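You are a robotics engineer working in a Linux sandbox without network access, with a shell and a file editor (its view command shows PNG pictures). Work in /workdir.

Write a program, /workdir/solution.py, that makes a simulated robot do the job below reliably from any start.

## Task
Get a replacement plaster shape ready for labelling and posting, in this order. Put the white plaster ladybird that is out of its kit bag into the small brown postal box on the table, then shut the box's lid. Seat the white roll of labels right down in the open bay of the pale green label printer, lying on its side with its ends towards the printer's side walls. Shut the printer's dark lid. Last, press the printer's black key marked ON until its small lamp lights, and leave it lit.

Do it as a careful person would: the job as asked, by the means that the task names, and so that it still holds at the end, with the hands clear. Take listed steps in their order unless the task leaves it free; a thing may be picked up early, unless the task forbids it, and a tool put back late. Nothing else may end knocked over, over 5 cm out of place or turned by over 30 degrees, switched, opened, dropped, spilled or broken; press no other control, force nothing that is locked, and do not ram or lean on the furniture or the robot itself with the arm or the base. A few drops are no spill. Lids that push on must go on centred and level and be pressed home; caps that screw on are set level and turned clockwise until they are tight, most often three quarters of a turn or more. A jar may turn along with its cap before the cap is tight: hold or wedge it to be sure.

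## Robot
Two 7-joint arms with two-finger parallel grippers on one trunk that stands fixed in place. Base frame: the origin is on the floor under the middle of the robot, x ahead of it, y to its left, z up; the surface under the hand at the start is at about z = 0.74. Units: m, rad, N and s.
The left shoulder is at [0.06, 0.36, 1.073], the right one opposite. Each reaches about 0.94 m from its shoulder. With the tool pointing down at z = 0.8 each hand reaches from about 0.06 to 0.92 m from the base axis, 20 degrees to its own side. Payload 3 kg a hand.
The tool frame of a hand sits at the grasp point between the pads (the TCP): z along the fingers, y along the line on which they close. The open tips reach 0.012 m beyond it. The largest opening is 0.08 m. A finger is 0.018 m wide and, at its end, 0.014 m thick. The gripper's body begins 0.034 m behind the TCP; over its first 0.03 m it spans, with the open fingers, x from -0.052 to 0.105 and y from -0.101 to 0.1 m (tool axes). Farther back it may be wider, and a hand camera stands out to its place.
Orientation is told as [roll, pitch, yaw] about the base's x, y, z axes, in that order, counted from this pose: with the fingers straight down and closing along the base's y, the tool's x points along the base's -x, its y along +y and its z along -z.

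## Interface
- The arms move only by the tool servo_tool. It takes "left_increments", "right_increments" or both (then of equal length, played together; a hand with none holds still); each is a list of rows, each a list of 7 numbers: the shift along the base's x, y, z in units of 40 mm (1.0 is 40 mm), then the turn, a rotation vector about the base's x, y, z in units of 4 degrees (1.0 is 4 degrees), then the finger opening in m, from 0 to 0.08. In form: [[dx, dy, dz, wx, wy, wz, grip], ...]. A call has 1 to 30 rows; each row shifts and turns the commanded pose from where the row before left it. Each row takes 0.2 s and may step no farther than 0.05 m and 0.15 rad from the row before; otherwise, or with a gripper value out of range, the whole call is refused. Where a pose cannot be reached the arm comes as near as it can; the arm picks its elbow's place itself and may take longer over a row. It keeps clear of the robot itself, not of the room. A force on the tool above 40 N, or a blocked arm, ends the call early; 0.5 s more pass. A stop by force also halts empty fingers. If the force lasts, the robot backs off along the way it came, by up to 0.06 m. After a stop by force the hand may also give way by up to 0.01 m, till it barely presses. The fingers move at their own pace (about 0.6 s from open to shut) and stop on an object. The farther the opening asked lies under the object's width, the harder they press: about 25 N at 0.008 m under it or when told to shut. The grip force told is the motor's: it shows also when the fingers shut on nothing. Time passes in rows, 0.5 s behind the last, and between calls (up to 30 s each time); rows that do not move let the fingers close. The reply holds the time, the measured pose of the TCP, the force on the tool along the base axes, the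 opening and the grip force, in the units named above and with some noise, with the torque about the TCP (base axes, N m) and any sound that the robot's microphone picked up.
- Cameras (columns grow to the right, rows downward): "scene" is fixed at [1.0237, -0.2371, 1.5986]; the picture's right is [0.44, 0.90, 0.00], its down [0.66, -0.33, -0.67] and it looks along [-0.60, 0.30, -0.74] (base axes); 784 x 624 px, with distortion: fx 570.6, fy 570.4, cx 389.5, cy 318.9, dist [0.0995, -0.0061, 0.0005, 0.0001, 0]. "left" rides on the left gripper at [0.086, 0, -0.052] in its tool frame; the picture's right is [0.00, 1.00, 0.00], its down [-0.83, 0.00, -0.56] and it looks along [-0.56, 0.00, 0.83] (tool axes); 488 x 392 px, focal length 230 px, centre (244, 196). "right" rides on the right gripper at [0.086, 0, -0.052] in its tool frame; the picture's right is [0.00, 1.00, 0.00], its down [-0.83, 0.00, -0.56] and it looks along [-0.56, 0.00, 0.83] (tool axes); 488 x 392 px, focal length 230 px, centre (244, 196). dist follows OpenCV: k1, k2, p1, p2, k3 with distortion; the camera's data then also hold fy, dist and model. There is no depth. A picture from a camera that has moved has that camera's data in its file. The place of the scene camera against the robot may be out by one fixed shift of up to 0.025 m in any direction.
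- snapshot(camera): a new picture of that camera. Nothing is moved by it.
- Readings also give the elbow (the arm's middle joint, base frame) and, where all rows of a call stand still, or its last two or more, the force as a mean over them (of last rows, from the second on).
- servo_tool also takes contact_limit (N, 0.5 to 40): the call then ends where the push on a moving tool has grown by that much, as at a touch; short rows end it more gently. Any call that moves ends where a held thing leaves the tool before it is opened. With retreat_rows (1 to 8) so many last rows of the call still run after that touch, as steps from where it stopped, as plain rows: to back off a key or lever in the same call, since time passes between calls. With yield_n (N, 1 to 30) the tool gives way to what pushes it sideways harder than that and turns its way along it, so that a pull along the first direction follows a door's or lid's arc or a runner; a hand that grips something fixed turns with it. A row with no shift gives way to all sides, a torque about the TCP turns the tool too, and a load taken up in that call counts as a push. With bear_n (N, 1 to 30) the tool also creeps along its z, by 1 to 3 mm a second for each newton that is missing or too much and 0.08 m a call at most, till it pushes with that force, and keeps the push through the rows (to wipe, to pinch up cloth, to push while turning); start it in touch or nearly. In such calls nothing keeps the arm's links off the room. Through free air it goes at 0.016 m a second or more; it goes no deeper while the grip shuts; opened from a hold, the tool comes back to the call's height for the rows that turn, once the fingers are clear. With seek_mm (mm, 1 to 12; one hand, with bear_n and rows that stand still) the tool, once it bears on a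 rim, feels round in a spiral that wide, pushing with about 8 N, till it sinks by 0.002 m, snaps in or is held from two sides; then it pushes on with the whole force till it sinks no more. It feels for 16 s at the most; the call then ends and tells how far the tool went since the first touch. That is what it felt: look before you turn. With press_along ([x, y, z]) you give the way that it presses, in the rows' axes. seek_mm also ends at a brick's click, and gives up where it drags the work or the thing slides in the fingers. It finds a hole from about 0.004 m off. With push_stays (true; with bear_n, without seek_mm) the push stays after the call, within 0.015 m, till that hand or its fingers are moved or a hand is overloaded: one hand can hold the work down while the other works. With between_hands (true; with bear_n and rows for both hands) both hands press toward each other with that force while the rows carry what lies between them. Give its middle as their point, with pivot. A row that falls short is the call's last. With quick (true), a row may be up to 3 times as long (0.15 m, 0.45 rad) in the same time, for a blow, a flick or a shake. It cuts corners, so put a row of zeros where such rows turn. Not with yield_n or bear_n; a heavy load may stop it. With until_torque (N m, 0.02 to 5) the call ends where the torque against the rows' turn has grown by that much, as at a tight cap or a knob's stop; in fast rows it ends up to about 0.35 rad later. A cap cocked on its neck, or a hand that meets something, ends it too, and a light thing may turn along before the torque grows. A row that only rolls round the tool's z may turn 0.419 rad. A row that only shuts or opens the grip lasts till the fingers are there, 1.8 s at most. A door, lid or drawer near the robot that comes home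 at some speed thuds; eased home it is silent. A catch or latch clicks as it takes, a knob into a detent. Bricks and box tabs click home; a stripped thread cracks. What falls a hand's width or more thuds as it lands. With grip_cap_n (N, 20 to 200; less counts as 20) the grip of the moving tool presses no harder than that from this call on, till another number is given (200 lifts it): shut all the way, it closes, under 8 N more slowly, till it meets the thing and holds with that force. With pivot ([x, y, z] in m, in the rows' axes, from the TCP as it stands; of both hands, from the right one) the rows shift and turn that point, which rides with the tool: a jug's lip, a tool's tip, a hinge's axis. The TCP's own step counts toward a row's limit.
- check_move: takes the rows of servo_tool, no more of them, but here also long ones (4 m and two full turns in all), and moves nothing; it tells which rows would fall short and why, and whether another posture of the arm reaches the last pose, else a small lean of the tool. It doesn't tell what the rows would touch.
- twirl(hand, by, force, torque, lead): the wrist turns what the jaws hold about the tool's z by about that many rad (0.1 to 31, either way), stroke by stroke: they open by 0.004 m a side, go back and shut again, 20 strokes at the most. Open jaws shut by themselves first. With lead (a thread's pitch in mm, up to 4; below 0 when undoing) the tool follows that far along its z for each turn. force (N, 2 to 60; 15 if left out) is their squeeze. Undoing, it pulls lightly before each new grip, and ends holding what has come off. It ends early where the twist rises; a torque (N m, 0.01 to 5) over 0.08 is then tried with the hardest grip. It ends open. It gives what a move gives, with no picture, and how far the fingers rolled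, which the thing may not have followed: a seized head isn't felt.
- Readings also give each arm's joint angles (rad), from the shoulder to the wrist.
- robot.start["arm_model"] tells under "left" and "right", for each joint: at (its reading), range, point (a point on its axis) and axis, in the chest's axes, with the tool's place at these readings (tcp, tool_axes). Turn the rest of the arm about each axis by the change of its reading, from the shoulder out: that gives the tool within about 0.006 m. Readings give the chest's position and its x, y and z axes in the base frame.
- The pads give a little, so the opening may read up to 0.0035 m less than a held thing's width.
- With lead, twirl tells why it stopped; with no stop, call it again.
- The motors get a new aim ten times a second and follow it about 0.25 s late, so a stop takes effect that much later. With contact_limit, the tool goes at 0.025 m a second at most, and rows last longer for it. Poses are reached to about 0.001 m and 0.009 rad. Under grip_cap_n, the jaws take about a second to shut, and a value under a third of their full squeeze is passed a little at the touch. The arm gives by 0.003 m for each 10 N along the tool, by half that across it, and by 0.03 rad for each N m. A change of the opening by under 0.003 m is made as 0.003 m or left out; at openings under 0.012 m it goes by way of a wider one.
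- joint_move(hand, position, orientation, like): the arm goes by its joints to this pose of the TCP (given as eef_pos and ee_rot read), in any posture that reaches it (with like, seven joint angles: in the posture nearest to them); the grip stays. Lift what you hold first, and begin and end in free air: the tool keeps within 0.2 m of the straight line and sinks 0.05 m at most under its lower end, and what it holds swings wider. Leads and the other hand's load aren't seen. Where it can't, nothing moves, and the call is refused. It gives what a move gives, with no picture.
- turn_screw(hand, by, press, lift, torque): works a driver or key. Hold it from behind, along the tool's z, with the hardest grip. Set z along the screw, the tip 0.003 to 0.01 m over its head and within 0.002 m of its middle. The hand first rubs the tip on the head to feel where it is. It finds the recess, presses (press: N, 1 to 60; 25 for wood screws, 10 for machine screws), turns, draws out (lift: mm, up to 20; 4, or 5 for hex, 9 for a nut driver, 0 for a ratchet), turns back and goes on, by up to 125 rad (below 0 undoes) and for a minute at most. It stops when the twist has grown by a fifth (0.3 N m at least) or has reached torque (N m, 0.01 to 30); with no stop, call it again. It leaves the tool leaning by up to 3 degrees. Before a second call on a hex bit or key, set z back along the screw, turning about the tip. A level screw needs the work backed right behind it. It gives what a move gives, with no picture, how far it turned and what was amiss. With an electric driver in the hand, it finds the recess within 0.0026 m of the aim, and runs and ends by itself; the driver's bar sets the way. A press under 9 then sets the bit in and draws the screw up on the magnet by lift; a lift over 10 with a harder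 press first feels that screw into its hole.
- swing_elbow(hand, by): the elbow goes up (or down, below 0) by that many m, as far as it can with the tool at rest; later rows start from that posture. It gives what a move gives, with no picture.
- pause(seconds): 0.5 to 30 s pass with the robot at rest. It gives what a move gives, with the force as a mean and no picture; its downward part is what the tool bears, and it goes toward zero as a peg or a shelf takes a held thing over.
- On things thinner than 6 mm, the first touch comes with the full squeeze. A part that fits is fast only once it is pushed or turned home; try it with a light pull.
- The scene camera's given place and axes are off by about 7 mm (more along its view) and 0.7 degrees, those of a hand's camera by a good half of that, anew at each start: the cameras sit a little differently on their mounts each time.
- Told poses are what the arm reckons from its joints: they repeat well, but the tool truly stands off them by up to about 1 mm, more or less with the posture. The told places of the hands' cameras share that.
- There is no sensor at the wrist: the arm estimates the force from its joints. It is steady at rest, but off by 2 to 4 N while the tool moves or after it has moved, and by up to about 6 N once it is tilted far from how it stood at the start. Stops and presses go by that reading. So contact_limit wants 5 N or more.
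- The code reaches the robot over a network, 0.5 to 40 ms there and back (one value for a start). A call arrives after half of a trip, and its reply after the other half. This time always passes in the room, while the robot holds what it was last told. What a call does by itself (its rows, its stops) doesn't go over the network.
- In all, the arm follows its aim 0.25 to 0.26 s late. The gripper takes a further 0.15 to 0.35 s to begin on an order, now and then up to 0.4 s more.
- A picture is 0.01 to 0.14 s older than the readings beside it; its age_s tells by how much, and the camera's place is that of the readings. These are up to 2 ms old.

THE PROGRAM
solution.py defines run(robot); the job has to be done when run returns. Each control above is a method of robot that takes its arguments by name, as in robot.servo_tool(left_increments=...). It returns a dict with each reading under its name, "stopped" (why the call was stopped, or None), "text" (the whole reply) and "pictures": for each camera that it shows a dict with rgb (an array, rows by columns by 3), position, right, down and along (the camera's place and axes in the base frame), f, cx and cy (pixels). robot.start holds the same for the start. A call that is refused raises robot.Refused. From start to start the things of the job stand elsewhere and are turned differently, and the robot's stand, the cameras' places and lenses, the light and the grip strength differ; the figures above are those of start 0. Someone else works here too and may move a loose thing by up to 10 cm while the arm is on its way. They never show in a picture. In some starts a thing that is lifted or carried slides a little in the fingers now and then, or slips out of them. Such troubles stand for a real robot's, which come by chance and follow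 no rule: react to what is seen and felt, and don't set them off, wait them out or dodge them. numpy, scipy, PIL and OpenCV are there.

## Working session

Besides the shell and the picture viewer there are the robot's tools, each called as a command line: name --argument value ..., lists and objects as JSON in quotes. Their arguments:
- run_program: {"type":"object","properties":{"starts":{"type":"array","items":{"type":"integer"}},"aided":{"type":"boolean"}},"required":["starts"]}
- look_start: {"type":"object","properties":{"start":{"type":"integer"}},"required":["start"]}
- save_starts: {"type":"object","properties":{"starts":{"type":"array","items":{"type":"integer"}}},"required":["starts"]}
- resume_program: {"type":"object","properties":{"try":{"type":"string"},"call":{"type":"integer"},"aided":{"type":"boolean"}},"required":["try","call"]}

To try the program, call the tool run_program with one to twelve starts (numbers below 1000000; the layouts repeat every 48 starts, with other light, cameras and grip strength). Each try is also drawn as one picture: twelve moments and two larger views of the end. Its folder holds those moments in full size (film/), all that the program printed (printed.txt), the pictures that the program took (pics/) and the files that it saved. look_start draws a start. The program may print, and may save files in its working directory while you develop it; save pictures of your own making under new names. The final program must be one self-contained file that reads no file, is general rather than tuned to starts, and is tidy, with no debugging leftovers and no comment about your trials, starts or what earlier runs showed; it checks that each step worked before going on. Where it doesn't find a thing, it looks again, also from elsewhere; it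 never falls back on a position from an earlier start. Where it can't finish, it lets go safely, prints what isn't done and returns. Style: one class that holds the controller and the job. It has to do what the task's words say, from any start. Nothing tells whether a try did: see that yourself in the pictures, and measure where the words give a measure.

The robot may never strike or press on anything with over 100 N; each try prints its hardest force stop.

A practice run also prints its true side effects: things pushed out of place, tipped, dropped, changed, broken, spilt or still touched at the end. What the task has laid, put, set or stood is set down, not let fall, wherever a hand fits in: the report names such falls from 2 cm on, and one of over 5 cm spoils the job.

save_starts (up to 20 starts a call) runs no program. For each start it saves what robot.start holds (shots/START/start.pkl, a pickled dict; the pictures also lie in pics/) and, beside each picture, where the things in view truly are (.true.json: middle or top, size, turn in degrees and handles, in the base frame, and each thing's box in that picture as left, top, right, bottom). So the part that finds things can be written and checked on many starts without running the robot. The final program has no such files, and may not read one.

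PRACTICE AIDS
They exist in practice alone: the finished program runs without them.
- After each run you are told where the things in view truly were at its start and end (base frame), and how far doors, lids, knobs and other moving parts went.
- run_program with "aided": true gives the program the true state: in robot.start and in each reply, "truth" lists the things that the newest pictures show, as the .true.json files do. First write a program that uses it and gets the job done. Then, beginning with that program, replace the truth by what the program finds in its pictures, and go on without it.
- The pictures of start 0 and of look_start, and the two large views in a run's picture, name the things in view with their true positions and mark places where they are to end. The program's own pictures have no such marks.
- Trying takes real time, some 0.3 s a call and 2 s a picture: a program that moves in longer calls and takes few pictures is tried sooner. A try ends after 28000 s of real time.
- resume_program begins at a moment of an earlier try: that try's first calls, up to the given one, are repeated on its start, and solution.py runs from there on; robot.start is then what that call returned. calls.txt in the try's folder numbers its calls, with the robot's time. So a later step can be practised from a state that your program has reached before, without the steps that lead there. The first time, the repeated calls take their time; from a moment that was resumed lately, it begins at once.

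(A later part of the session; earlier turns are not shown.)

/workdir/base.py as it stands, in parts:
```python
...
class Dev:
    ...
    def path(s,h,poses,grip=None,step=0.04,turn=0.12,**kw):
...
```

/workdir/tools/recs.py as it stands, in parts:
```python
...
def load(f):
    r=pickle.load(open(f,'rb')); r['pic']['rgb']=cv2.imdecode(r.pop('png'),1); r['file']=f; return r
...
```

```bash
cd /workdir && cat part_vis.py && cat dev.py
```

```text
# ------------------------------------------------------------------- vision
# A set of edges has one row for each sample: its point, its direction, and +1 or -1
# if the picture is brighter or darker on its left (0 if either may be).
EDGE_CONTRAST = 0.022
COLOUR_AXES = np.array([[1 / 3, 1 / 3, 1 / 3], [0.7, 0, -0.7], [-0.6, 1.2, -0.6]], np.float32)


def edges_along(corners, brighter=0, spacing=0.005, closed=False):
    corners = np.array([*corners, corners[0]] if closed else corners, float)
    lengths = np.r_[0, np.cumsum(np.linalg.norm(np.diff(corners, axis=0), axis=1))]
    count = max(2, round(lengths[-1] / spacing))
    marks = (np.arange(count) + 0.5) / count * lengths[-1]
    piece = np.searchsorted(lengths, marks) - 1
    way = unit(corners[piece + 1] - corners[piece])
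    return np.c_[corners[piece] + way * (marks - lengths[piece])[:, None], way, np.full(count, brighter)]


def oblong(x0, x1, y0, y1, z, brighter=0, spacing=0.006, rounded=0.002):
    corners = np.array([[x0, y0, z], [x1, y0, z], [x1, y1, z], [x0, y1, z]], float)
    sides = [(a, b, rounded * unit(b - a)) for a, b in zip(corners, np.roll(corners, -1, 0))]
    return np.vstack([edges_along([a + cut, b - cut], brighter, spacing) for a, b, cut in sides])


def circle(centre, radius, brighter, spacing=0.002):
    return edges_along(centre + rings([(radius, radius)], [0], 96), brighter, spacing, closed=True)


def moved(edges, axes, origin):
    return np.c_[edges[:, :3] @ axes.T + origin, edges[:, 3:6] @ axes.T, edges[:, 6]]


def pad_edges():
    """The outline of the black pads of the open fingers, in the axes of the hand's camera."""
    lines = [[(PADS[0], 0.0415, PADS[1]), (PADS[0], 0.0470, PADS[1])],
             [(PADS[0], PADS[2], 0.010), (PADS[0], PADS[2], -0.005)],
             [(0.007, PADS[3], PADS[4]), (-0.006, PADS[3], PADS[4])],
             [(-PADS[5], 0.0465, PADS[4]), (-PADS[5], 0.0410, PADS[4])],
             [(-PADS[5], PADS[6], -0.005), (-PADS[5], PADS[6], -0.001)]]
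    right = np.vstack([edges_along(line, 1, 0.0007) for line in lines])
    edges = np.vstack([right, right * [1, -1, 1, 1, -1, 1, -1]])
    return moved(edges, CAMERA_AXES.T, -CAMERA_PLACE @ CAMERA_AXES)


PADS = [0.009, 0.012, 0.0485, 0.0478, -0.0062, 0.009, 0.04]
BODY_EDGES = {
    "box": np.vstack([oblong(-0.08, 0.08, -0.0675, 0.0675, 0.045), oblong(-0.08, 0.08, -0.0675, 0.0675, 0, 0, 0.012)]
                     + [edges_along([(x, y, 0.004), (x, y, 0.041)], 0, 0.009)
                        for x in (-0.08, 0.08) for y in (-0.0675, 0.0675)]),
    "printer": np.vstack([circle(ON_KEY, KEY_RADIUS, -1), circle(GO_KEY, KEY_RADIUS, -1),
                          oblong(-0.044, 0.044, -0.033, 0.033, RIM, -1),
                          oblong(-0.051, 0.051, -0.072, 0.039, RIM - 0.001, 0, 0.008, 0.007)]),
}
LID_EDGES = {
    "box": edges_along([(-0.08, -0.01, 0), (-0.08, -0.137, 0), (0.08, -0.137, 0), (0.08, -0.01, 0)], 0, 0.008),
    "printer": edges_along([(-0.052, -0.005, 0.0015), (-0.052, -0.072, 0.0015), (0.052, -0.072, 0.0015),
                            (0.052, -0.005, 0.0015)], 0, 0.006),
}
PLANES = {"box": 0.045, "printer": RIM, "roll": ROLL_RADIUS, "ladybird": 0.005}
TURNS = {"box": np.arange(0, 360, 6), "printer": np.arange(0, 360, 6), "roll": np.arange(0, 180, 12), "ladybird": [0]}


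def shades(rgb):
    """Logarithms of brightness, of red over blue and of green over the two."""
    return np.log(np.asarray(rgb, np.float32) + 12) @ COLOUR_AXES.T


def slopes(image):
    return [cv2.Sobel(image, -1, dx, 1 - dx, scale=1 / 8) for dx in (1, 0)]


class Picture:
    """A hand camera's picture, with the camera's place in the base frame."""

    def __init__(self, rgb, lens, eye, axes, blockers=()):
        self.lens, self.eye, self.axes, self.blockers = lens, eye, axes, list(blockers)
        self.shades = cv2.GaussianBlur(shades(rgb), (0, 0), 0.7)
        self.slopes = slopes(self.shades)

    def project(self, points):
        local = (points - self.eye) @ self.axes
        return local[..., :2] / np.maximum(local[..., 2:], 0.01) * self.lens[0] + self.lens[1:]

    def shows(self, points, solids=()):
        """Which points lie in the picture and are hidden neither by the hand nor by the solids."""
        pixels = self.project(points)
        inside = ((pixels > 3) & (pixels < np.array(self.shades.shape[1::-1]) - 4)).all(1)
        return inside & ~hidden(points, self.eye, self.blockers, 0.002) & ~hidden(points, self.eye, solids, -0.0006)

    @staticmethod
    def sample(image, pixels):
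        grid = pixels.reshape(-1, pixels.shape[-2], 2).astype(np.float32)
        values = cv2.remap(image, grid, None, cv2.INTER_LINEAR, borderMode=cv2.BORDER_REPLICATE)
        return values.reshape(*pixels.shape[:-1], -1)

    def trace(self, edges):
        """The edges' pixels and the directions to their left."""
        pixels = self.project(edges[:, :3])
        way = unit(self.project(edges[:, :3] + 1e-4 * edges[:, 3:6]) - pixels)
        return pixels, way[:, ::-1] * [1, -1]

    def contrast(self, pixels, left, brighter):
        """How steeply the picture changes across the edges, at pixels of the shape (any, edges, 2)."""
        dx, dy = (self.sample(slope, pixels) for slope in self.slopes)
        across, along = dx * left[:, :1] + dy * left[:, 1:], dx * left[:, 1:] - dy * left[:, :1]
        across[..., 0] *= np.where(across[..., 0] * brighter < 0, 0.25, 1)
        return np.maximum(np.linalg.norm(across, axis=-1) - np.linalg.norm(along, axis=-1), 0)

    def support(self, edges):
        """For each edge, from 0 to 1, how clearly the picture shows it at just that place."""
        pixels, left = self.trace(edges)
        steep = self.contrast(pixels + np.arange(-4, 5)[:, None, None] * left, left, edges[:, 6])
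        peak = np.maximum(steep[3:6].max(0) - 0.5 * np.maximum(steep[0], steep[-1]), 0)
        return peak ** 2 / (peak ** 2 + (EDGE_CONTRAST / 2) ** 2)

    def fit(self, model, values, spreads, ranges):
        """Adjust the values until the edges model(values)(values) lie on the picture's.

        model(values) picks the edges in view and returns the function that places them.
        """
        start, spreads = np.array(values, float), np.array(spreads)
        values = start
        for reach in ranges:
            place = model(values)
            edges = place(values)
            if len(edges) < 10:
                break
            pixels, left = self.trace(edges)
            scale = np.maximum(reach * self.lens[0] / np.linalg.norm(edges[:, :3] - self.eye, axis=1), 2)
            steps = np.linspace(-1, 1, 33)[:, None]
            steep = self.contrast(pixels + (steps * scale)[..., None] * left, left, edges[:, 6])
            weights = (np.sqrt(steep) * (1 - 0.5 * steps ** 2)) ** 16 + 1e-30
            best = steps[np.argmax(weights, 0), 0]
            weights = steep ** 4 * (np.abs(steps - best) * scale < 1.2) + 1e-30
            offsets = (weights * steps).sum(0) / weights.sum(0) * scale
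            clear = steep.max(0) ** 2 / (steep.max(0) ** 2 + EDGE_CONTRAST ** 2)
            rates = np.stack([((self.project(place(values + nudge)[:, :3]) - pixels) * left).sum(1) * 1000
                              for nudge in np.diag(spreads) / 1000], 1)
            change = np.zeros(len(values))
            for _ in range(4):
                weighted = rates.T * clear / (1 + ((offsets - rates @ change) / (0.35 * scale)) ** 2)
                change = np.linalg.solve(weighted @ rates + np.eye(len(values)),
                                         weighted @ offsets + (start - values) / spreads)
            values = values + change * spreads
        return values

    def from_above(self, centre, size, height, cell):
        """The picture laid onto a level square: its points, their shades and which of them it shows."""
        line = np.arange(-round(size / cell), round(size / cell) + 1) * cell
        points = np.stack(np.meshgrid(centre[0] + line, centre[1] + line, [TABLE + height]), -1)[:, :, 0]
        shown = self.shows(points.reshape(-1, 3)).reshape(points.shape[:2])
        blur = 0.35 * cell * self.lens[0] / (self.eye[2] - TABLE - height)
        return points, self.sample(cv2.GaussianBlur(self.shades, (0, 0), blur), self.project(points)), shown


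def mount_of(rgb, lens):
    """How a hand's camera really sits, from where it shows the pads: turn and shift in its own axes."""
    picture, pads = Picture(rgb, lens, np.zeros(3), np.eye(3)), pad_edges()
    line = np.arange(-0.011, 0.0111, 0.001)
    shifts = np.stack(np.meshgrid(line, line, np.arange(-0.016, 0.0161, 0.002)), -1).reshape(-1, 1, 3)
    steep = picture.contrast(picture.project(pads[:, :3] + shifts), picture.trace(pads)[1], pads[:, 6])
    shift = shifts[np.argmax(np.sqrt(steep).sum(1)), 0]
    values = picture.fit(lambda _: lambda v: moved(pads, rotation(v[3:]), v[:3]), [*shift, 0, 0, 0],
                         [0.004, 0.004, 0.006, 0.002, 0.002, 0.004], (0.0015, 0.001, 0.001))
    return values
"""Aided wrapper: truth in place of vision, logs pictures."""
import sys,pickle,time,os; sys.path[:0]=['/workdir','/workdir/tools']
from job import *; import job
from layouts import places
def table(tr):
    T={}
    for t in (tr.get('things',tr) if isinstance(tr,dict) else tr or []): T.setdefault(t['name']+('_site' if t['name']=='postal box' and 'top' in t else ''),t)
    return T
import builtins
np.set_printoptions(suppress=True,precision=3,linewidth=200)
def _print(*a):
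    t=' '.join(('%.4f'%x if isinstance(x,float) else str(x)) for x in a); open('log.txt','a').write(t+'\n')
    if not t.startswith(('Done','floor touch','lid touch','rim touch','key touch')): builtins.print(t)
print=job.print=_print
LID={'box':'postal box lid','printer':'printer lid'}
class Logged(Job):
    n=0; known={}
    def play(s,hand,rows,**o):
        r=super().play(hand,rows,**o)
        if r and not ('contact_limit' in o and 'as much as was asked' in r and sys._getframe(2).f_code.co_name=='touch'): print('  STOP t%.0f'%s.reading['time'],sys._getframe(2).f_code.co_name,r[:110],np.round(s.pose(hand),3))
        return r
    def travel(s,hand,goal,load=None):
        r=super().travel(hand,goal,load)
        if not r: print('  travel short t%.0f'%s.reading['time'],sys._getframe(1).f_code.co_name,hand,np.round(goal,3),np.round(s.pose(hand)-goal,3),s.reading[hand+'_joint angles'])
        return r
    def snap(s,camera):
        o=s.robot.snapshot(camera=camera); d=dict(o['pictures'][camera]); T=table(o.get('truth')); s.known={**s.known,**T}
        chain=[]; f=sys._getframe(2)
        while f and f.f_code.co_name!='work': chain.append(f.f_code.co_name); f=f.f_back
        rec=dict(pic={k:v for k,v in d.items() if k!='rgb'},png=cv2.imencode('.png',np.array(d['rgb']))[1],camera=camera,truth=T,known=s.known,chain=chain,
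                 places=dict(s.places),lids=dict(s.lids),read={k:v for k,v in s.reading.items() if k.startswith(('left','right','time'))},held=s.held is not None,grip=dict(s.grip))
        pickle.dump(rec,open('p%03d.pkl'%s.n,'wb')); s.n+=1
        return d,T
class Aided(Logged):
    def look(s,camera):
        d,T=s.snap(camera); return SimpleNamespace(T=T)
    def find(s,kind,picture,near=None):
        P=places(picture.T)
        if kind not in P: return None
        if kind in('roll','ladybird'):
            t=picture.T['label roll' if kind=='roll' else 'plaster ladybird']
            if t['foot_top_z'][1]-t['foot_top_z'][0]>(.068 if kind=='roll' else .016) or t['centre'][2]>.779: print('  odd',t)
        if near is not None and np.linalg.norm(near[:2]-P[kind][:2])>.006: print('  moved t%.0f'%s.reading['time'],kind,np.round(P[kind]-near,3),sys._getframe(2).f_code.co_name)
        return SimpleNamespace(place=P[kind],score=1,lid=s.known[LID[kind]]['now']*DEG if kind in LID else 0)
    def lamp_lit(s): return 'click' in s.heard and s.pressed
    pressed=False
    def plan_key(s,*a): s.pressed=True; return super().plan_key(*a)
    def free_spots(s):
        P=np.array([p[:2] for p in s.places.values()]+[t['centre'][:2] for n,t in s.known.items() if n=='plaster ladybird']); hull=cv2.convexHull(P.astype(np.float32))
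        others=np.array([t['centre'][:2] for n,t in s.known.items() if 'centre' in t and not any(w in n for w in('postal','printer','label','ladybird'))]+[[9,9]])
        return [np.array([x,y]) for x in np.arange(.4,.9,.025) for y in np.arange(-.3,.4,.025) if cv2.pointPolygonTest(hull,(float(x),float(y)),True)>-.04 and np.linalg.norm(others-[x,y],axis=1).min()>.1]
```

```bash
cd /workdir && cat part_job.py
```

```text
class Job:
    """Controls the two arms and does the job."""

    def __init__(self, robot):
        self.robot = robot
        self.reading = robot.start
        self.grip = {hand: float(np.clip(robot.start[hand + "_width"], 0, OPEN)) for hand in HANDS}
        self.active = "left"
        self.places = {}
        self.lids = {kind: lid.open for kind, lid in LIDS.items()}
        self.heard = ""
        self.overview = []
        self.held = None

    # ------------------------------------------------------------- moving
    def pose(self, hand):
        position = np.array(self.reading[hand + "_eef_pos"])
        axes = Rotation.from_euler("xyz", self.reading[hand + "_ee_rot"]).as_matrix() @ FINGERS_DOWN
        bearing = position - SHOULDER[hand]
        last_joint = self.reading[hand + "_joint angles"][6] * (1 if hand == "left" else -1)
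        return tool_pose(position, axes, np.arctan2(bearing[1], bearing[0]) + last_joint)

    def width(self, hand):
        return self.reading[hand + "_width"]

    def rows(self, hand, poses):
        rows = []
        for a, b in zip(poses, poses[1:]):
            swing = Rotation.from_matrix(tool_axes(b) @ tool_axes(a).T).as_rotvec()
            rows.append([*((b[:3] - a[:3]) / 0.04).tolist(), *(swing / DEG / 4).tolist(), self.grip[hand]])
        return rows

    def play(self, hand, rows, **options):
        """Play the rows; returns why they were stopped, or None."""
        for first in range(0, len(rows), 30):
            self.reading = self.robot.servo_tool(**{hand + "_increments": rows[first:first + 30]}, **options)
            self.heard += str(self.reading.get("heard", ""))
            if self.reading["stopped"]:
                return self.reading["stopped"]
        return None

    def move(self, hand, poses, step=FREE, **options):
        """Move along straight lines through the poses; returns why the move was stopped, or None."""
        start = self.pose(hand)
        path = between([start, *poses], step, 0.13 if step >= FREE else 0.09)
        return self.play(hand, self.rows(hand, [start, *path]), **options)

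    def arrived(self, hand, pose, tolerance=0.004):
        error = self.pose(hand) - pose
        return np.linalg.norm(error[:3]) < tolerance and np.linalg.norm([wrap(error[3]), *error[4:]]) < 0.05

    def set_grip(self, hand, opening):
        self.grip[hand] = opening
        self.play(hand, [[0, 0, 0, 0, 0, 0, opening]])

    def touch(self, hand, pose, beyond, force):
        """Creep down through the pose; returns how far above it the tool met something, or None."""
        if not self.move(hand, [raised(pose, 0.005)], NEAR, contact_limit=force):
            if not self.move(hand, [raised(pose, -beyond)], CREEP, contact_limit=force):
                return None
        return self.pose(hand)[2] - pose[2]

    def park(self, hand):
        if not self.arrived(hand, REST[hand], 0.02):
            self.travel(hand, REST[hand])

    def use(self, hand):
        """Get the other arm out of this one's way."""
        self.park(HANDS[1 - HANDS.index(hand)])
        self.active = hand

    def travel(self, hand, goal, load=None):
        """Go up, across above everything and down to the goal; says whether the tool got there."""
        start = self.pose(hand)
        points = self.obstacles(without=load and load.kind)
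        solids = PALM + fingers(OPEN if load else self.grip[hand]) + ([load.solid] if load else [])
        hang = load.hang if load else TIP
        for height in TABLE + hang + np.arange(0.05, 0.27, 0.015):
            up, over = (raised(pose, max(0, height - pose[2])) for pose in (start, goal))
            if all(clearance(hand, pose, solids, points) > 0.018 for pose in between([up, over], 0.015, 0.15)[:-1]):
                break
        path = [pose for pose, last in zip((up, over, goal), (start, up, over)) if np.abs(pose - last).max() > 1e-3]
        stopped = self.move(hand, path or [goal], LOADED if load else FREE)
        if not stopped and not self.arrived(hand, goal):
            self.move(hand, [goal], LOADED)
        return not stopped and self.arrived(hand, goal, 0.01)

    # ----------------------------------------------------------- planning
    def solids(self, kind, with_lid=True):
        """Where the parts of the box or the printer are."""
        parts = BODIES[kind] + (lid_solids(kind, self.lids[kind]) if with_lid else [])
        return placed(parts, turn(self.places[kind][2]), origin_of(self.places[kind]))

    def obstacles(self, without=None):
        """Points on the things that are known to stand on the table."""
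        points = [np.zeros((0, 3))]
        for kind, place in self.places.items():
            if kind != without:
                points.append(surface(self.solids(kind), 0.009) if kind in BODIES else on_table(place, HULLS[kind]))
        return np.vstack(points)

    def options(self, hands, position, axes, cost, **more):
        """An option for each way in which one of the hands can take a pose."""
        out = []
        for hand in hands:
            if np.linalg.norm(position - 0.207 * axes[:, 2] - SHOULDER[hand]) > WRIST_REACH + 0.088:
                continue
            for pose in with_turns(hand, position, axes):
                _, _, reach, twist = arm_shape(hand, pose)
                if reach < WRIST_REACH:
                    effort = np.linalg.norm(pose[4:]) / (10 * DEG) + 0.25 * abs(twist) + 0.6 * (hand != self.active)
                    out.append(SimpleNamespace(hand=hand, pose=pose, cost=cost + effort, **more))
        return out

    @staticmethod
    def strain(hand, poses, solids, points, wanted=0.02):
        """The cost of stretching the arm and of passing near things in these poses; inf if it cannot be done."""
        shapes = [arm_shape(hand, pose) for pose in poses]
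        reach = max(shape[2] for shape in shapes)
        low, high = WRIST_TURN[hand]
        if reach > WRIST_REACH or not all(low - 0.1 < shape[3] < high + 0.1 for shape in shapes):
            return np.inf
        gap = wanted
        for pose in poses:
            lowest = pose[2] + (PALM_CORNERS @ tool_axes(pose)[2]).min()
            gap = min(gap, lowest - TABLE, clearance(hand, pose, solids, points))
            if gap < 0.003:
                return np.inf
        return 40 * max(0, reach - 0.675) + 8 * (1 - gap / wanted) ** 2

    @staticmethod
    def way_in(pose, back):
        """The poses passed on the way down to a pose, the last stretch along the fingers."""
        hover = backed(pose, back)
        return [pose, backed(pose, back / 2), hover] + [raised(hover, h) for h in (0.03, 0.06, 0.09)]

    def plan_view(self, point, height, hands=HANDS, twists=(0, -0.6, 0.6, -1.2, 1.2, -1.8, 1.8)):
        """A pose from which a hand's camera has the point in clear view."""
        points = self.obstacles()
        walls = [part for kind in BODIES if kind in self.places for part in self.solids(kind)]
        marks = point + rings([(0.012, 0.012)], [0.003], 6)
        options = []
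        for hand, twist, pull in itertools.product(hands, twists, (0, 0.04, 0.08, 0.12, 0.16, 0.2)):
            outward = unit((point - SHOULDER[hand]) * [1, 1, 0])
            position = (point - pull * outward) * [1, 1, 0] + (TABLE + height) * UP
            axes = nodded(np.arctan2(outward[1], outward[0]) + twist, 0)
            options += self.options([hand], position, axes, 15 * pull)

        def extra_cost(option):
            axes = tool_axes(option.pose)
            eye = option.pose[:3] + axes @ CAMERA_PLACE
            x, y, z = (point - eye) @ axes @ CAMERA_AXES
            if abs(x) > 0.7 * z or not -0.6 * z < y < 0.25 * z:
                return np.inf
            cover = hidden(marks, eye, walls, 0.0).mean()
            return 6 * cover + self.strain(option.hand, [option.pose], PALM + fingers(OPEN), points)

        return cheapest(options, extra_cost)

    def ladybird_grasps(self):
        place = self.places["ladybird"]
        pad = surface([cuboid(-PAD, PAD, 0, 0, -0.006, TIP)], 0.001)
        options = []
        for yaw, nod in itertools.product(np.arange(0, 360, 10) * DEG, [*degrees(0, 7, 14, 20), *DEG * np.r_[27, 34, 40]]):
            axes = nodded(yaw, nod)
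            spread = pad @ axes.T
            lowest = spread[:, 2].min()
            middle = spread[spread[:, 2] < lowest + 0.007].mean(0)
            position = origin_of(place) - [middle[0], middle[1], lowest - 0.0015]
            options += self.options(HANDS, position, axes, 0, opening=0.056, size=(0.030, 0.039))
        return options

    def roll_end_grasps(self, hands=HANDS):
        """Grasps by the upper edge of the two ends, so that the roll hangs far below the fingertips."""
        place = self.places["roll"]
        options = []
        for side, nod in itertools.product(degrees(90), degrees(0, 8, 16, 24, 32, 40)):
            axes = nodded(place[2] + side, nod)
            position = origin_of(place) + ROLL_RADIUS * UP - ROLL_DEPTH * axes[:, 2]
            options += self.options(hands, position, axes, 0, opening=OPEN, size=(0.059, 0.067))
        return options

    def roll_moving_grasps(self):
        """Any grasp across the roll or by its ends that is good enough for moving it on the table."""
        place = self.places["roll"]
        tips = surface(fingers(OPEN), 1.0)
        nods = [*degrees(0, 12, 24), *DEG * np.r_[34, 42, 48]]
        across = itertools.product((0, np.pi), degrees(0, 14, 28), nods, degrees(0, 10, 18), (0, 0.01, 0.018))
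        by_ends = itertools.product(degrees(90), degrees(0, 8), nods, degrees(0, 8), [None])
        options = []
        for side, skew, nod, cant, slide in itertools.chain(across, by_ends):
            axes = nodded(place[2] + side + skew, nod, cant)
            cost = (abs(skew) + abs(cant) / 2) / (10 * DEG)
            middle = origin_of(place) + ROLL_RADIUS * UP
            if slide is None:
                options += self.options(HANDS, middle - 0.022 * axes[:, 2], axes, 2 * cost, opening=OPEN,
                                        size=(0.059, 0.072))
            elif slide + 0.028 * abs(skew) < 0.023:
                along = turn(place[2])[:, 0]
                position = middle - 0.006 * axes[:, 2] - slide * np.sign(along @ axes[:, 2]) * along
                if position[2] + (tips @ axes[2]).min() > TABLE + 0.002:
                    options += self.options(HANDS, position, axes, cost + 80 * slide, opening=OPEN, size=(0.042, 0.07))
        return options

    def plan_grasp(self, kind, options):
        points = self.obstacles(without=kind)
        own = on_table(self.places[kind], HULLS[kind])

        def extra_cost(option):
            if clearance(option.hand, option.pose, PALM, own) < 0.002:
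                return np.inf
            return self.strain(option.hand, self.way_in(option.pose, HOVER), PALM + fingers(option.opening), points)

        return cheapest(options, extra_cost)

    def plan_into_box(self, hand, nod):
        """Where the fingers let the ladybird go, at the height at which they would touch the floor."""
        place = self.places["box"]
        points = self.obstacles(without="ladybird")
        points = points[points[:, 2] > TABLE + BOX_FLOOR + 0.002]
        options = []
        for yaw, tilt, y in itertools.product(np.arange(0, 360, 15) * DEG, np.array([0, 6, -6, 11, -11]) * DEG,
                                              (-0.008, -0.022, 0.006)):
            axes = nodded(place[2] + yaw, tilt)
            position = on_table(place, [0, y, BOX_FLOOR + 0.003]) - TIP * axes[:, 2]
            options += self.options([hand], position, axes, 20 * abs(y + 0.008) + abs(tilt - nod) / (8 * DEG))
        return cheapest(options, lambda o: self.strain(
            hand, [raised(o.pose, h) for h in np.arange(0, 0.16, 0.02)], PALM + fingers(0.052), points, 0.012))

    def plan_into_bay(self, hands=HANDS):
        """Where the fingertips rest on the side walls with the roll hanging in the bay."""
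        place = self.places["printer"]
        points = self.obstacles(without="roll")
        options = []
        for side, tilt, cant in itertools.product((90, -90), np.array([4, 8, 12, 16, 20, 25, 30, 35]) * DEG,
                                                  degrees(0, 3, 6, 9, 12, 15)):
            axes = nodded(place[2] + side * DEG, -np.sign(side) * tilt, cant)
            lowest = (surface(fingers(ROLL_LENGTH), 1.0) @ axes[2]).min()
            position = on_table(place, [0, -0.003, 0]) - ROLL_DEPTH * axes[:, 2]
            position[2] = TABLE + RIM - lowest
            options += self.options(hands, position, axes, abs(cant) / (2 * DEG))
        return cheapest(options, lambda o: self.strain(
            o.hand, [raised(o.pose, h) for h in np.arange(0, 0.13, 0.015)], PALM, points, 0.012))

    def lid_sweep(self, kind, axes, side):
        """Tool positions that push the lid shut from behind with closed fingers, or None if the hand is in the way."""
        lid, place = LIDS[kind], self.places[kind]
        own = turn(place[2]).T @ axes
        tips = surface(fingers(0), 0.002) @ own.T
        positions = []
        for angle in np.linspace(self.lids[kind] + 0.011 / lid.push_radius, 0, 20):
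            frame = lid_axes(angle)
            local, pointing = tips @ frame, frame.T @ own[:, 2]
            position = np.array([side, -lid.push_radius, 0]) - TIP * pointing
            if pointing[2] > 0:
                overlap = (lid.length - lid.push_radius) * unit(pointing[1:])[0]
                position[1] = overlap - lid.length - local[:, 1].max()
            position[2] = lid.face - local[local[:, 1] + position[1] > -lid.length - 0.001, 2].min()
            position = frame @ position + lid.hinge
            if gap_to((surface(lid_solids(kind, angle), 0.008) - position) @ own, PALM).min() < 0.006:
                return None
            positions.append(on_table(place, position))
        return positions

    def plan_lid(self, kind):
        lid, place = LIDS[kind], self.places[kind]
        points = np.vstack([self.obstacles(without=kind), surface(self.solids(kind, with_lid=False), 0.009)])
        everything = self.obstacles()
        edge = on_table(place, lid_axes(self.lids[kind]) @ [0, -lid.push_radius, 0] + lid.hinge)
        outer = turn(place[2]) @ lid_axes(self.lids[kind])[:, 2]
        leans = [np.zeros(3)] + [size * DEG * turn(way * DEG)[:, 0] for size in (10, 20, 28, 35, 42, 48)
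                                 for way in range(0, 360, 30)]
        options = []
        for yaw, lean, side in itertools.product(np.arange(0, 360, 30) * DEG, leans, lid.push_sides):
            axes = rotation(lean) @ nodded(place[2] + yaw, 0)
            if axes[:, 2] @ outer < np.sin(68 * DEG):
                cost = abs(np.sin(2 * yaw)) + 0.3 * abs(np.cos(yaw)) + 30 * abs(side)
                options.append(SimpleNamespace(axes=axes, side=side, extra=cost,
                                               cost=cost + np.linalg.norm(lean) / (10 * DEG)))

        def extra_cost(option):
< truncated lines 283-296 >
...HANDS, positions[0], option.axes, option.extra), path_cost)
            return np.inf if option.way is None else option.way.total - option.cost

        best = cheapest(options, extra_cost)
        return best and best.way

    def plan_key(self, hands=HANDS):
        """A pose in which one corner of the closed fingertips rests on the ON key."""
        place = self.places["printer"]
        points = self.obstacles()
        corners = surface(fingers(0)[:2], 1.0)
        options = []
        for yaw, nod, cant in itertools.product(np.arange(0, 360, 15) * DEG, degrees(9, 18, 27, 36), degrees(7)):
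            axes = nodded(place[2] + yaw, nod, cant)
            corner = corners[np.argmin(corners @ axes[2])]
            position = on_table(place, ON_KEY) - axes @ (corner * [0.8, 0.85, 1])
            if gap_to((on_table(place, [GO_KEY]) - position) @ axes, fingers(0))[0] > 0.025:
                options += self.options(hands, position, axes, 0.5 * abs(wrap(yaw - 90 * DEG)))
        return cheapest(options, lambda o: self.strain(
            o.hand, [raised(o.pose, h) for h in np.arange(0, 0.1, 0.02)], PALM, points))

    def plan_roll_stand(self, grasp, next_grasp):
        """Where on the bare table to lay the roll so that next_grasp() finds an easy one."""
        old, printer = self.places["roll"], self.places["printer"]
        points = self.obstacles(without="roll")
        axes, offset = tool_axes(grasp.pose), grasp.pose[:3] - origin_of(old)
        options = []
        for spot in self.free_spots():
            if np.linalg.norm(points[:, :2] - spot, axis=1).min() < 0.07:
                continue
            for swing in np.arange(-180, 180, 20) * DEG:
                cost = 4 * np.linalg.norm(spot - old[:2]) + 4 * np.linalg.norm(spot - printer[:2]) + 0.2 * abs(swing)
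                options += self.options([grasp.hand], origin_of(spot) + turn(swing) @ offset, turn(swing) @ axes,
                                        cost, place=np.array([*spot, old[2] + swing]))

        def extra_cost(option):
            cost = self.strain(grasp.hand, self.way_in(option.pose, HOVER), PALM + fingers(grasp.opening), points)
            if not np.isfinite(cost):
                return cost
            self.places["roll"] = option.place
            following = next_grasp()
            self.places["roll"] = old
            return np.inf if following is None else cost + max(0, following.total - 1.5)

        return cheapest(options, extra_cost)

    # ------------------------------------------------------------- seeing
    def look(self, camera):
        return Picture(self.robot.snapshot(camera=camera)["pictures"][camera])

    def survey(self, shift=0.0):
        """Photograph the table from above with each hand's camera."""
        self.overview = []
        for hand in sorted(HANDS, key=lambda hand: hand == self.active):
            self.use(hand)
            self.grip[hand] = OPEN
            side = np.sign(SHOULDER[hand][1])
            for x in (0.44, 0.68):
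                position = np.array([x, side * (0.13 + shift), 1.08])
                self.travel(hand, tool_pose(position, nodded(-0.2 * side, 18 * DEG)))
                self.overview.append(self.look(hand))

    def note(self, kind, sighting):
        self.places[kind] = sighting.place
        if kind in LIDS:
            self.lids[kind] = sighting.lid

    def search(self, kind, anew=True):
        """Find a thing anywhere on the table."""
        for attempt, shift in enumerate((0.0, 0.12, -0.1)):
            if attempt or anew:
                self.survey(shift)
            sightings = [s for s in (self.find(kind, picture) for picture in self.overview) if s]
            if sightings:
                return self.note(kind, max(sightings, key=lambda s: s.score))
        raise RuntimeError(f"the {kind} was not found")

    def inspect(self, kind):
        """Look at a thing from close by and note where it is."""
        for attempt in range(4):
            if attempt > 1:
                self.search(kind)
            target = on_table(self.places[kind], VIEW_POINTS[kind])
            view = attempt != 1 and self.plan_view(target, VIEW_HEIGHTS[kind]) or self.plan_view(target, 0.3)
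            if view:
                self.use(view.hand)
                self.grip[view.hand] = OPEN
                self.travel(view.hand, view.pose)
                if self.watch(kind, view.hand):
                    return
        raise RuntimeError(f"the {kind} could not be seen from close by")

    def watch(self, kind, hand):
        """Measure a thing's place with the hand's camera until it is at rest; says whether it was seen."""
        for _ in range(6):
            sighting = self.find(kind, self.look(hand), self.places[kind])
            if sighting is None:
                return False
            shift = np.linalg.norm(sighting.place[:2] - self.places[kind][:2])
            self.note(kind, sighting)
            if shift < 0.004:
                break
            self.reading = self.robot.pause(seconds=0.5)
        return True

    # ----------------------------------------------------------- handling
    def pick(self, kind, plan):
        """Grasp a thing and lift it a little; returns the grasp, or None if plan() finds none."""
        for _ in range(8):
            grasp = plan()
            if grasp is None:
                return None
            hand, planned = grasp.hand, self.places[kind]
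            self.use(hand)
            self.grip[hand] = grasp.opening
            if not self.travel(hand, backed(grasp.pose, HOVER)) or not self.watch(kind, hand):
                self.inspect(kind)
                continue
            place = self.places[kind]
            swing = wrap(place[2] - planned[2], np.pi) if kind == "roll" else 0.0
            if np.linalg.norm(place[:2] - planned[:2]) > 0.008 or abs(swing) > 6 * DEG:
                continue
            position = origin_of(place) + turn(swing) @ (grasp.pose[:3] - origin_of(planned))
            grasp.pose = tool_pose(position, turn(swing) @ tool_axes(grasp.pose), grasp.pose[3])
            if self.close_on(kind, grasp):
                self.held = grasp
                return grasp
            self.let_go(hand, grasp.opening)
            if not self.watch(kind, hand):
                self.inspect(kind)
        raise RuntimeError(f"the {kind} could not be picked up")

    def close_on(self, kind, grasp):
        """Go down round the thing, make sure that it is still there, grip and lift; says whether it is held."""
        hand = grasp.hand
        if self.move(hand, [backed(grasp.pose, 0.03), grasp.pose], NEAR, contact_limit=7):
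            return False
        if not self.arrived(hand, grasp.pose, 0.0007):
            self.move(hand, [grasp.pose], CREEP)
        sighting = self.find(kind, self.look(hand), self.places[kind])
        if sighting and np.linalg.norm(sighting.place[:2] - self.places[kind][:2]) > 0.005:
            return False
        self.set_grip(hand, 0.0)
        if not self.holds(grasp):
            return False
        grasp.pose = self.pose(hand)
        self.move(hand, [raised(grasp.pose, 0.015)], NEAR)
        return self.holds(grasp)

    def holds(self, grasp):
        return grasp.size[0] < self.width(grasp.hand) < grasp.size[1]

    def carry(self, kind, grasp, goal):
        """Take the held thing to a pose; if it slips out on the way, find it again and return False."""
        hand = grasp.hand
        points = (on_table(self.places[kind], HULLS[kind]) - grasp.pose[:3]) @ tool_axes(grasp.pose)
        low, high = points.min(0), points.max(0)
        load = SimpleNamespace(kind=kind, hang=high[2], solid=cuboid(*np.c_[low, high].ravel()))
        for _ in range(3):
            if self.travel(hand, goal, load) or not self.holds(grasp):
                break
        else:
            raise RuntimeError(f"the hand is held up while it carries the {kind}")
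        if self.holds(grasp):
            return True
        print(f"The {kind} slipped out of the fingers; looking for it.")
        self.held = None
        self.places[kind] = np.array([*self.pose(hand)[:2], self.places[kind][2]])
        return False

    def let_go(self, hand, opening):
        self.set_grip(hand, opening)
        self.held = None
        self.move(hand, [backed(self.pose(hand), HOVER)], NEAR)

    def move_roll(self, worth):
        """Lay the roll elsewhere on the table; worth() tells the cost of what is to follow from its new place."""
        grasp = self.pick("roll", lambda: self.plan_grasp("roll", self.roll_moving_grasps()))
        if grasp is None:
            raise RuntimeError("no hand can grasp the roll where it lies")
        goal = self.plan_roll_stand(grasp, worth)
        if goal is None:
            raise RuntimeError("there is no free place to lay the roll")
        if self.carry("roll", grasp, raised(goal.pose, 0.015)):
            self.touch(grasp.hand, goal.pose, 0.004, 6)
            self.let_go(grasp.hand, grasp.opening)
            self.places["roll"] = goal.place

    # ------------------------------------------------------------ the job
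    def find_things(self):
        self.survey()
        for kind in ("printer", "box", "roll", "ladybird"):
            self.search(kind, anew=False)
        for kind in ("box", "printer", "roll"):
            self.inspect(kind)

    def pack_ladybird(self):
        def plan():
            return self.plan_grasp("ladybird", self.ladybird_grasps())

        for _ in range(6):
            self.inspect("ladybird")
            if self.in_box():
                del self.places["ladybird"]
                return
            grasp = self.pick("ladybird", plan)
            if grasp is None:
                self.move_roll(plan)
                self.inspect("roll")
                continue
            hand, nod = grasp.hand, np.arcsin(tool_axes(grasp.pose)[2, 0])
            goal = self.plan_into_box(hand, nod)
            if goal is None:
                raise RuntimeError("the hand cannot reach into the box")
            if not self.carry("ladybird", grasp, raised(goal.pose, 0.075)):
                continue
            self.watch("box", hand)
            goal = self.plan_into_box(hand, nod) or goal
            self.move(hand, [raised(goal.pose, 0.075)], NEAR)
            print("floor touch", self.touch(hand, goal.pose, 0.005, 6))
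            self.move(hand, [raised(self.pose(hand), 0.001)], CREEP)
            self.let_go(hand, 0.05)
            self.places["ladybird"] = np.array([*goal.pose[:2], 0])
        raise RuntimeError("the ladybird is not in the box")

    def in_box(self):
        box = self.places["box"]
        x, y, _ = (origin_of(self.places["ladybird"]) - origin_of(box)) @ turn(box[2])
        return abs(x) < 0.07 and abs(y) < 0.06

    def shut_lid(self, kind):
        for _ in range(4):
            self.inspect(kind)
            if self.lids[kind] < 2 * DEG:
                return
            sweep = self.plan_lid(kind)
            if sweep is None:
                raise RuntimeError(f"no hand can get behind the lid of the {kind}")
            hand, poses = sweep.hand, sweep.poses
            self.use(hand)
            self.grip[hand] = 0.0
            self.travel(hand, backed(poses[0], 0.04))
            if not self.move(hand, poses[:1], NEAR, contact_limit=7):
                if not self.move(hand, poses[1:-1], NEAR):
                    print("lid touch", self.touch(hand, poses[-1], 0.005, 10), self.heard)
                    self.lids[kind] = 0.0
            self.move(hand, [backed(self.pose(hand), 0.05)], LOADED)
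        raise RuntimeError(f"the lid of the {kind} is not shut")

    def load_roll(self):
        for _ in range(7):
            self.inspect("roll")
            if self.in_bay():
                del self.places["roll"]
                return
            ways = [way for way in (self.plan_into_bay([hand]) for hand in HANDS) if way]
            if not ways:
                raise RuntimeError("no hand reaches the printer's bay")
            hands = [way.hand for way in ways if way.total < min(other.total for other in ways) + 3]

            def plan():
                return self.plan_grasp("roll", self.roll_end_grasps(hands))

            grasp = self.pick("roll", plan)
            if grasp is None:
                self.move_roll(plan)
                continue
            hand = grasp.hand
            goal = self.plan_into_bay([hand])
            if not self.carry("roll", grasp, raised(goal.pose, 0.06)):
                continue
            self.watch("printer", hand)
            goal = self.plan_into_bay([hand]) or goal
            self.move(hand, [raised(goal.pose, 0.06)], NEAR)
            print("rim touch", self.touch(hand, goal.pose, 0.003, 6))
            self.let_go(hand, 0.074)
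            self.places["roll"] = self.places["printer"].copy()
        raise RuntimeError("the roll is not in the bay")

    def in_bay(self):
        return np.linalg.norm(self.places["roll"][:2] - self.places["printer"][:2]) < 0.02

    def switch_on(self):
        for force in (8, 10, 14, None):
            self.inspect("printer")
            if self.lamp_lit():
                return
            press = self.plan_key()
            if press is None or force is None:
                break
            hand = press.hand
            self.use(hand)
            self.grip[hand] = 0.0
            self.travel(hand, raised(press.pose, 0.04))
            self.watch("printer", hand)
            press = self.plan_key([hand]) or press
            self.move(hand, [raised(press.pose, 0.04)], NEAR)
            self.heard = ""
            print("key touch", self.touch(hand, press.pose, 0.006, force), self.heard)
            self.move(hand, [raised(press.pose, 0.04)], NEAR)
        raise RuntimeError("the printer's lamp is not lit")

    def withdraw(self):
        """Put back what is still held, and take both hands clear."""
        grasp = self.held
        if grasp and self.holds(grasp):
            self.travel(grasp.hand, raised(grasp.pose, 0.02))
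            self.touch(grasp.hand, grasp.pose, 0.004, 6)
            self.let_go(grasp.hand, grasp.opening)
        for hand in HANDS:
            self.park(hand)

    def work(self):
        steps = [("find the things", self.find_things),
                 ("put the ladybird into the box", self.pack_ladybird),
                 ("shut the box", lambda: self.shut_lid("box")),
                 ("seat the roll in the printer", self.load_roll),
                 ("shut the printer", lambda: self.shut_lid("printer")),
                 ("switch the printer on", self.switch_on)]
        try:
            while steps:
                steps[0][1]()
                print("Done:", steps.pop(0)[0])
        except (RuntimeError, self.robot.Refused) as trouble:
            print(f"Stopped: {trouble}. Not done: {'; '.join(name for name, _ in steps)}.")
        self.withdraw()


def run(robot):
    Job(robot).work()
```

```bash
cd /workdir && sed -n 278,300p part_job.py && cat tools/recs.py tools/padtest.py tools/layouts.py tools/rect.py && ls runs
```

```text
                cost = abs(np.sin(2 * yaw)) + 0.3 * abs(np.cos(yaw)) + 30 * abs(side)
                options.append(SimpleNamespace(axes=axes, side=side, extra=cost,
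                                               cost=cost + np.linalg.norm(lean) / (10 * DEG)))

        def extra_cost(option):
            if not self.options(HANDS, edge + turn(place[2])[:, 0] * option.side, option.axes, 0):
                return np.inf
            positions = self.lid_sweep(kind, option.axes, option.side)
            if positions is None:
                return np.inf

            def path_cost(way):
                way.poses = [np.array([*position, *way.pose[3:]]) for position in positions]
                way_in = self.way_in(way.pose, 0.04)
                return (self.strain(way.hand, way.poses + [raised(way.poses[-1], 0.06)], PALM, points)
                        + self.strain(way.hand, way_in, PALM + fingers(0), everything, 0.006)
                        + self.strain(way.hand, way.poses[:-3], fingers(0), points, 0.006))

            option.way = cheapest(self.options(HANDS, positions[0], option.axes, option.extra), path_cost)
            return np.inf if option.way is None else option.way.total - option.cost

        best = cheapest(options, extra_cost)
        return best and best.way
import sys,glob,pickle; sys.path[:0]=['/workdir','/workdir/tools']
import numpy as np,cv2
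def load(f):
    r=pickle.load(open(f,'rb')); r['pic']['rgb']=cv2.imdecode(r.pop('png'),1); r['file']=f; return r
def sheet(ims,cols=4,sc=1,out='/workdir/v/m.png'):
    h=max(i.shape[0] for i in ims); w=max(i.shape[1] for i in ims); M=np.zeros((-(-len(ims)//cols)*h,cols*w,3),np.uint8)
    for k,i in enumerate(ims): M[k//cols*h:k//cols*h+i.shape[0],k%cols*w:k%cols*w+i.shape[1]]=i
    cv2.imwrite(out,cv2.resize(M,None,fx=sc,fy=sc,interpolation=cv2.INTER_AREA))
def label(im,t): cv2.putText(im,t,(3,14),0,.45,(0,255,255),1); return im
if __name__=='__main__':
    fs=sorted(glob.glob(sys.argv[1]+'/p[0-9]*.pkl')); fs=fs[int(sys.argv[2]):int(sys.argv[3])] if sys.argv[2:] else fs
    sheet([label(np.ascontiguousarray(r['pic']['rgb'][...,::-1]),r['file'][-7:-4]+' '+' '.join(r['chain'][::-1])) for r in map(load,fs)],5,.8)
import sys; sys.path[:0]=['/workdir','/workdir/tools']
import job; from job import *; from recs import *
lens=np.array([230.4,243.5,195.5])
D=[(s,h,cv2.imread(f'shots/{s}/pics/000_{h}.png')[...,::-1]) for s in range(48) for h in HANDS]
V=np.array([mount_of(im,lens) for s,h,im in D]); np.set_printoptions(suppress=True,precision=2,linewidth=200)
print('mean',V.mean(0)*1000,'sd',V.std(0)*1000,'max',np.abs(V).max(0)*1000)
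ims=[];S=[];R=[]
for (s,h,im),v in zip(D,V):
    p=Picture(im,lens,np.zeros(3),np.eye(3)); e=moved(pad_edges(),rotation(v[3:]),v[:3]); S.append(p.support(e).mean())
    px,left=p.trace(e); st=np.linspace(-2,2,41)[:,None]; c=p.contrast(px+st[...,None]*left,left,e[:,6]); R.append(st[np.argmax(c,0),0]*e[:,6])
    z=cv2.resize(np.ascontiguousarray(im[240:345,70:418,::-1]),None,fx=2.7,fy=2.7,interpolation=cv2.INTER_CUBIC)
    for q in px: cv2.circle(z,tuple(((q-[70,240]+.5)*2.7).astype(int)),1,(0,0,255),-1)
    ims.append(label(z,f'{s} {h} {S[-1]:.2f} {v*1000}'))
print(np.sort(S)[:10]); R=np.median(R,0); print(R[:len(R)//2]); print(R[len(R)//2:])
sheet([ims[i] for i in np.argsort(S)[[0,1,2,3,4,5,50,90]]],2)
import json,numpy as np
def things(s):
    T={}
    for c in ['scene','left','right']:
        for t in json.load(open(f'/workdir/shots/{s}/pics/000_{c}.true.json'))['things']:
            T.setdefault(t['name']+('_site' if t['name']=='postal box' and 'top' in t else ''),t)
    return T
def places(T):
    P={}
    r=np.radians
    if 'plaster ladybird' in T: t=T['plaster ladybird']; P['ladybird']=np.array([*t['centre'][:2],r(t['yaw'])])
    if 'label roll' in T: t=T['label roll']; P['roll']=np.array([*t['centre'][:2],r(t['yaw'])])
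    if 'postal box_site' in T: t=T['postal box_site']; P['box']=np.array([*t['top'][:2],r(t['yaw'])])
    elif 'postal box' in T: t=T['postal box']; P['box']=np.array([*t['centre'][:2],r(t['yaw'])])
    elif 'postal box lid' in T:
        t=T['postal box lid']; y=np.arctan2(-t['axis'][1],-t['axis'][0]); P['box']=np.array([t['pivot'][0]+.0675*np.sin(y),t['pivot'][1]-.0675*np.cos(y),y])
    if 'label roll bay' in T: t=T['label roll bay']; P['printer']=np.array([*t['top'][:2],r(t['yaw'])])
    elif 'label printer' in T: t=T['label printer']; y=r(t['yaw']); P['printer']=np.array([t['centre'][0]-.0414*np.sin(y),t['centre'][1]+.0414*np.cos(y),y])
    elif 'printer lid' in T:
        t=T['printer lid']; y=np.arctan2(-t['axis'][1],-t['axis'][0]); P['printer']=np.array([t['pivot'][0]+.039*np.sin(y),t['pivot'][1]-.039*np.cos(y),y])
    return P
import sys,pickle,cv2,numpy as np
def proj(pic,P):
    d=P-pic['position']; z=d@pic['along']; x=d@pic['right']/z; y=d@pic['down']/z
    if 'dist' in pic:
        k1,k2,p1,p2,k3=pic['dist']; r=x*x+y*y; g=1+r*(k1+r*(k2+r*k3)); x,y=x*g+2*p1*x*y+p2*(r+2*x*x),y*g+p1*(r+2*y*y)+2*p2*x*y
    return np.stack([pic['cx']+pic['f']*x,pic['cy']+pic.get('fy',pic['f'])*y],-1)
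def rect(pic,o,ex,ey,xr,yr,res=0.0002,grid=0.01):
    xs=np.arange(*xr,res); ys=np.arange(yr[1],yr[0],-res); X,Y=np.meshgrid(xs,ys)
    uv=proj(pic,o+X[...,None]*ex+Y[...,None]*ey).astype(np.float32)
    im=cv2.remap(pic['rgb'][...,::-1],uv[...,0],uv[...,1],cv2.INTER_CUBIC); ov=im.copy()
    for x in np.arange(np.ceil(xr[0]/grid)*grid,xr[1],grid):
        i=int(round((x-xr[0])/res)); cv2.line(ov,(i,0),(i,9999),(0,0,255),1); cv2.putText(im,'%d'%round(x*1000),(i+2,12),0,.4,(0,255,255)); cv2.putText(ov,'%d'%round(x*1000),(i+2,12),0,.4,(0,255,255))
    for y in np.arange(np.ceil(yr[0]/grid)*grid,yr[1],grid):
        i=int(round((yr[1]-y)/res)); cv2.line(ov,(0,i),(9999,i),(0,0,255),1); cv2.putText(im,'%d'%round(y*1000),(2,i-2),0,.4,(0,255,255)); cv2.putText(ov,'%d'%round(y*1000),(2,i-2),0,.4,(0,255,255))
    return cv2.addWeighted(im,.7,ov,.3,0)
if __name__=='__main__':
    y=np.radians(76); ex=np.array([np.cos(y),np.sin(y),0]); ey=np.array([-np.sin(y),np.cos(y),0])
    ims=[rect(pickle.load(open(f'runs/005_start1/prn_{k}.pkl','rb'))['pic'],np.array([0.616,0.024,0.81]),ex,ey,(-.065,.065),(-.085,.065)) for k in 'bc']
    cv2.imwrite('v/m.png',np.hstack(ims))
002_start1
005_start1
006_start0
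007_start15
008_start15
009_start0
009_start3
010_start1
010_start10
010_start13
010_start2
010_start23
010_start26
010_start35
010_start4
010_start41
010_start5
010_start7
010_start8
```

View /workdir/start0/pics/000_scene.png

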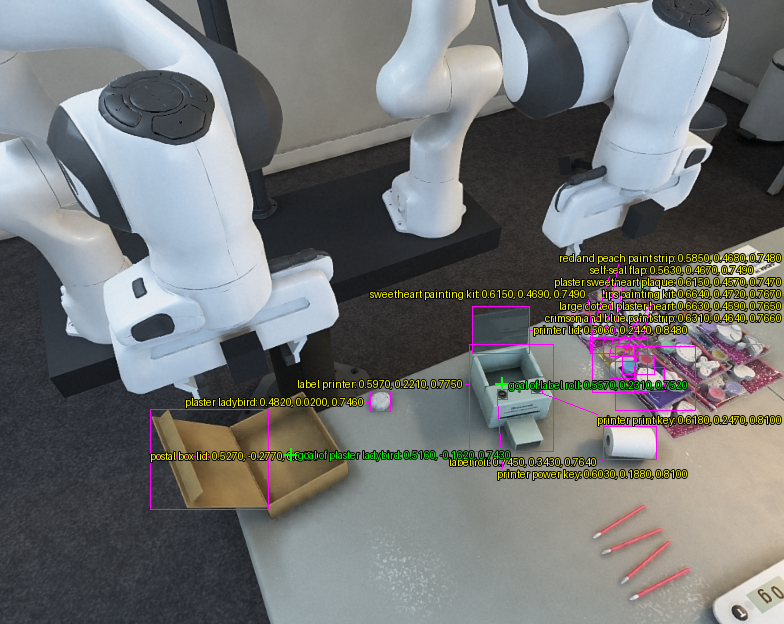

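```bash
cd /workdir && python3 tools/recs.py runs/010_start1 && python3 - <<'E'
import sys; sys.path[:0]=['/workdir/tools']
from recs import *
r=load('runs/010_start1/p005.pkl'); print(r['chain'],r['camera'],{k:v for k,v in r['pic'].items() if k!='rgb'})
for k,v in r['known'].items():
    if any(w in k for w in ('postal','printer','label','ladybird')): print(k,v)
E
```

```text
['watch', 'inspect', 'find_things'] left {'position': array([0.5713, 0.0615, 1.0121]), 'right': array([ 0.5072,  0.8618, -0.0088]), 'down': array([ 0.7151, -0.4151,  0.5624]), 'along': array([ 0.481 , -0.2915, -0.8268]), 'f': 230.4, 'cx': 244.0, 'cy': 196.0, 'age_s': 0.028}
plaster ladybird {'name': 'plaster ladybird', 'centre': [0.778, 0.22, 0.746], 'size': [0.033, 0.037, 0.013], 'yaw': -106.0, 'tilt': 0, 'foot_top_z': [0.74, 0.753]}
postal box_site {'name': 'postal box', 'top': [0.448, -0.073, 0.743], 'size': [0.148, 0.116], 'yaw': -3.0}
postal box lid {'name': 'postal box lid', 'centre': [0.454, 0.042, 0.845], 'handles': [[0.456, 0.083, 0.892]], 'moves': 'turns', 'axis': [-1.0, 0.06, 0.0], 'pivot': [0.451, -0.005, 0.787], 'now': 130.0, 'shut_open': [0.0, 130.0]}
label roll {'name': 'label roll', 'centre': [0.782, 0.077, 0.764], 'size': [0.064, 0.047, 0.047], 'yaw': 44.0, 'tilt': 0, 'foot_top_z': [0.74, 0.787]}
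label roll bay {'name': 'label roll bay', 'top': [0.616, 0.024, 0.752], 'size': [0.086, 0.064], 'yaw': 76.0}
printer lid {'name': 'printer lid', 'centre': [0.565, 0.037, 0.848], 'handles': [[0.547, 0.041, 0.877]], 'moves': 'turns', 'axis': [-0.25, -0.97, 0.0], 'pivot': [0.578, 0.034, 0.812], 'now': 110.0, 'shut_open': [0.0, 110.0]}
printer power key {'name': 'printer power key', 'centre': [0.662, -0.019, 0.81], 'handles': [[0.662, -0.019, 0.812]], 'moves': 'slides', 'axis': [0.0, 0.0, -1.0], 'now': -0.0, 'shut_open': [0.0, 0.002]}
postal box {'name': 'postal box', 'centre': [0.448, -0.073, 0.762], 'size': [0.16, 0.135, 0.045], 'yaw': -3.0, 'tilt': 0, 'foot_top_z': [0.74, 0.785]}
printer print key {'name': 'printer print key', 'centre': [0.676, 0.039, 0.81], 'handles': [[0.676, 0.039, 0.812]], 'moves': 'slides', 'axis': [0.0, 0.0, -1.0], 'now': -0.0, 'shut_open': [0.0, 0.002]}
label printer {'name': 'label printer', 'centre': [0.656, 0.014, 0.775], 'size': [0.104, 0.163, 0.071], 'yaw': 76.0, 'tilt': 0, 'foot_top_z': [0.74, 0.811]}
```

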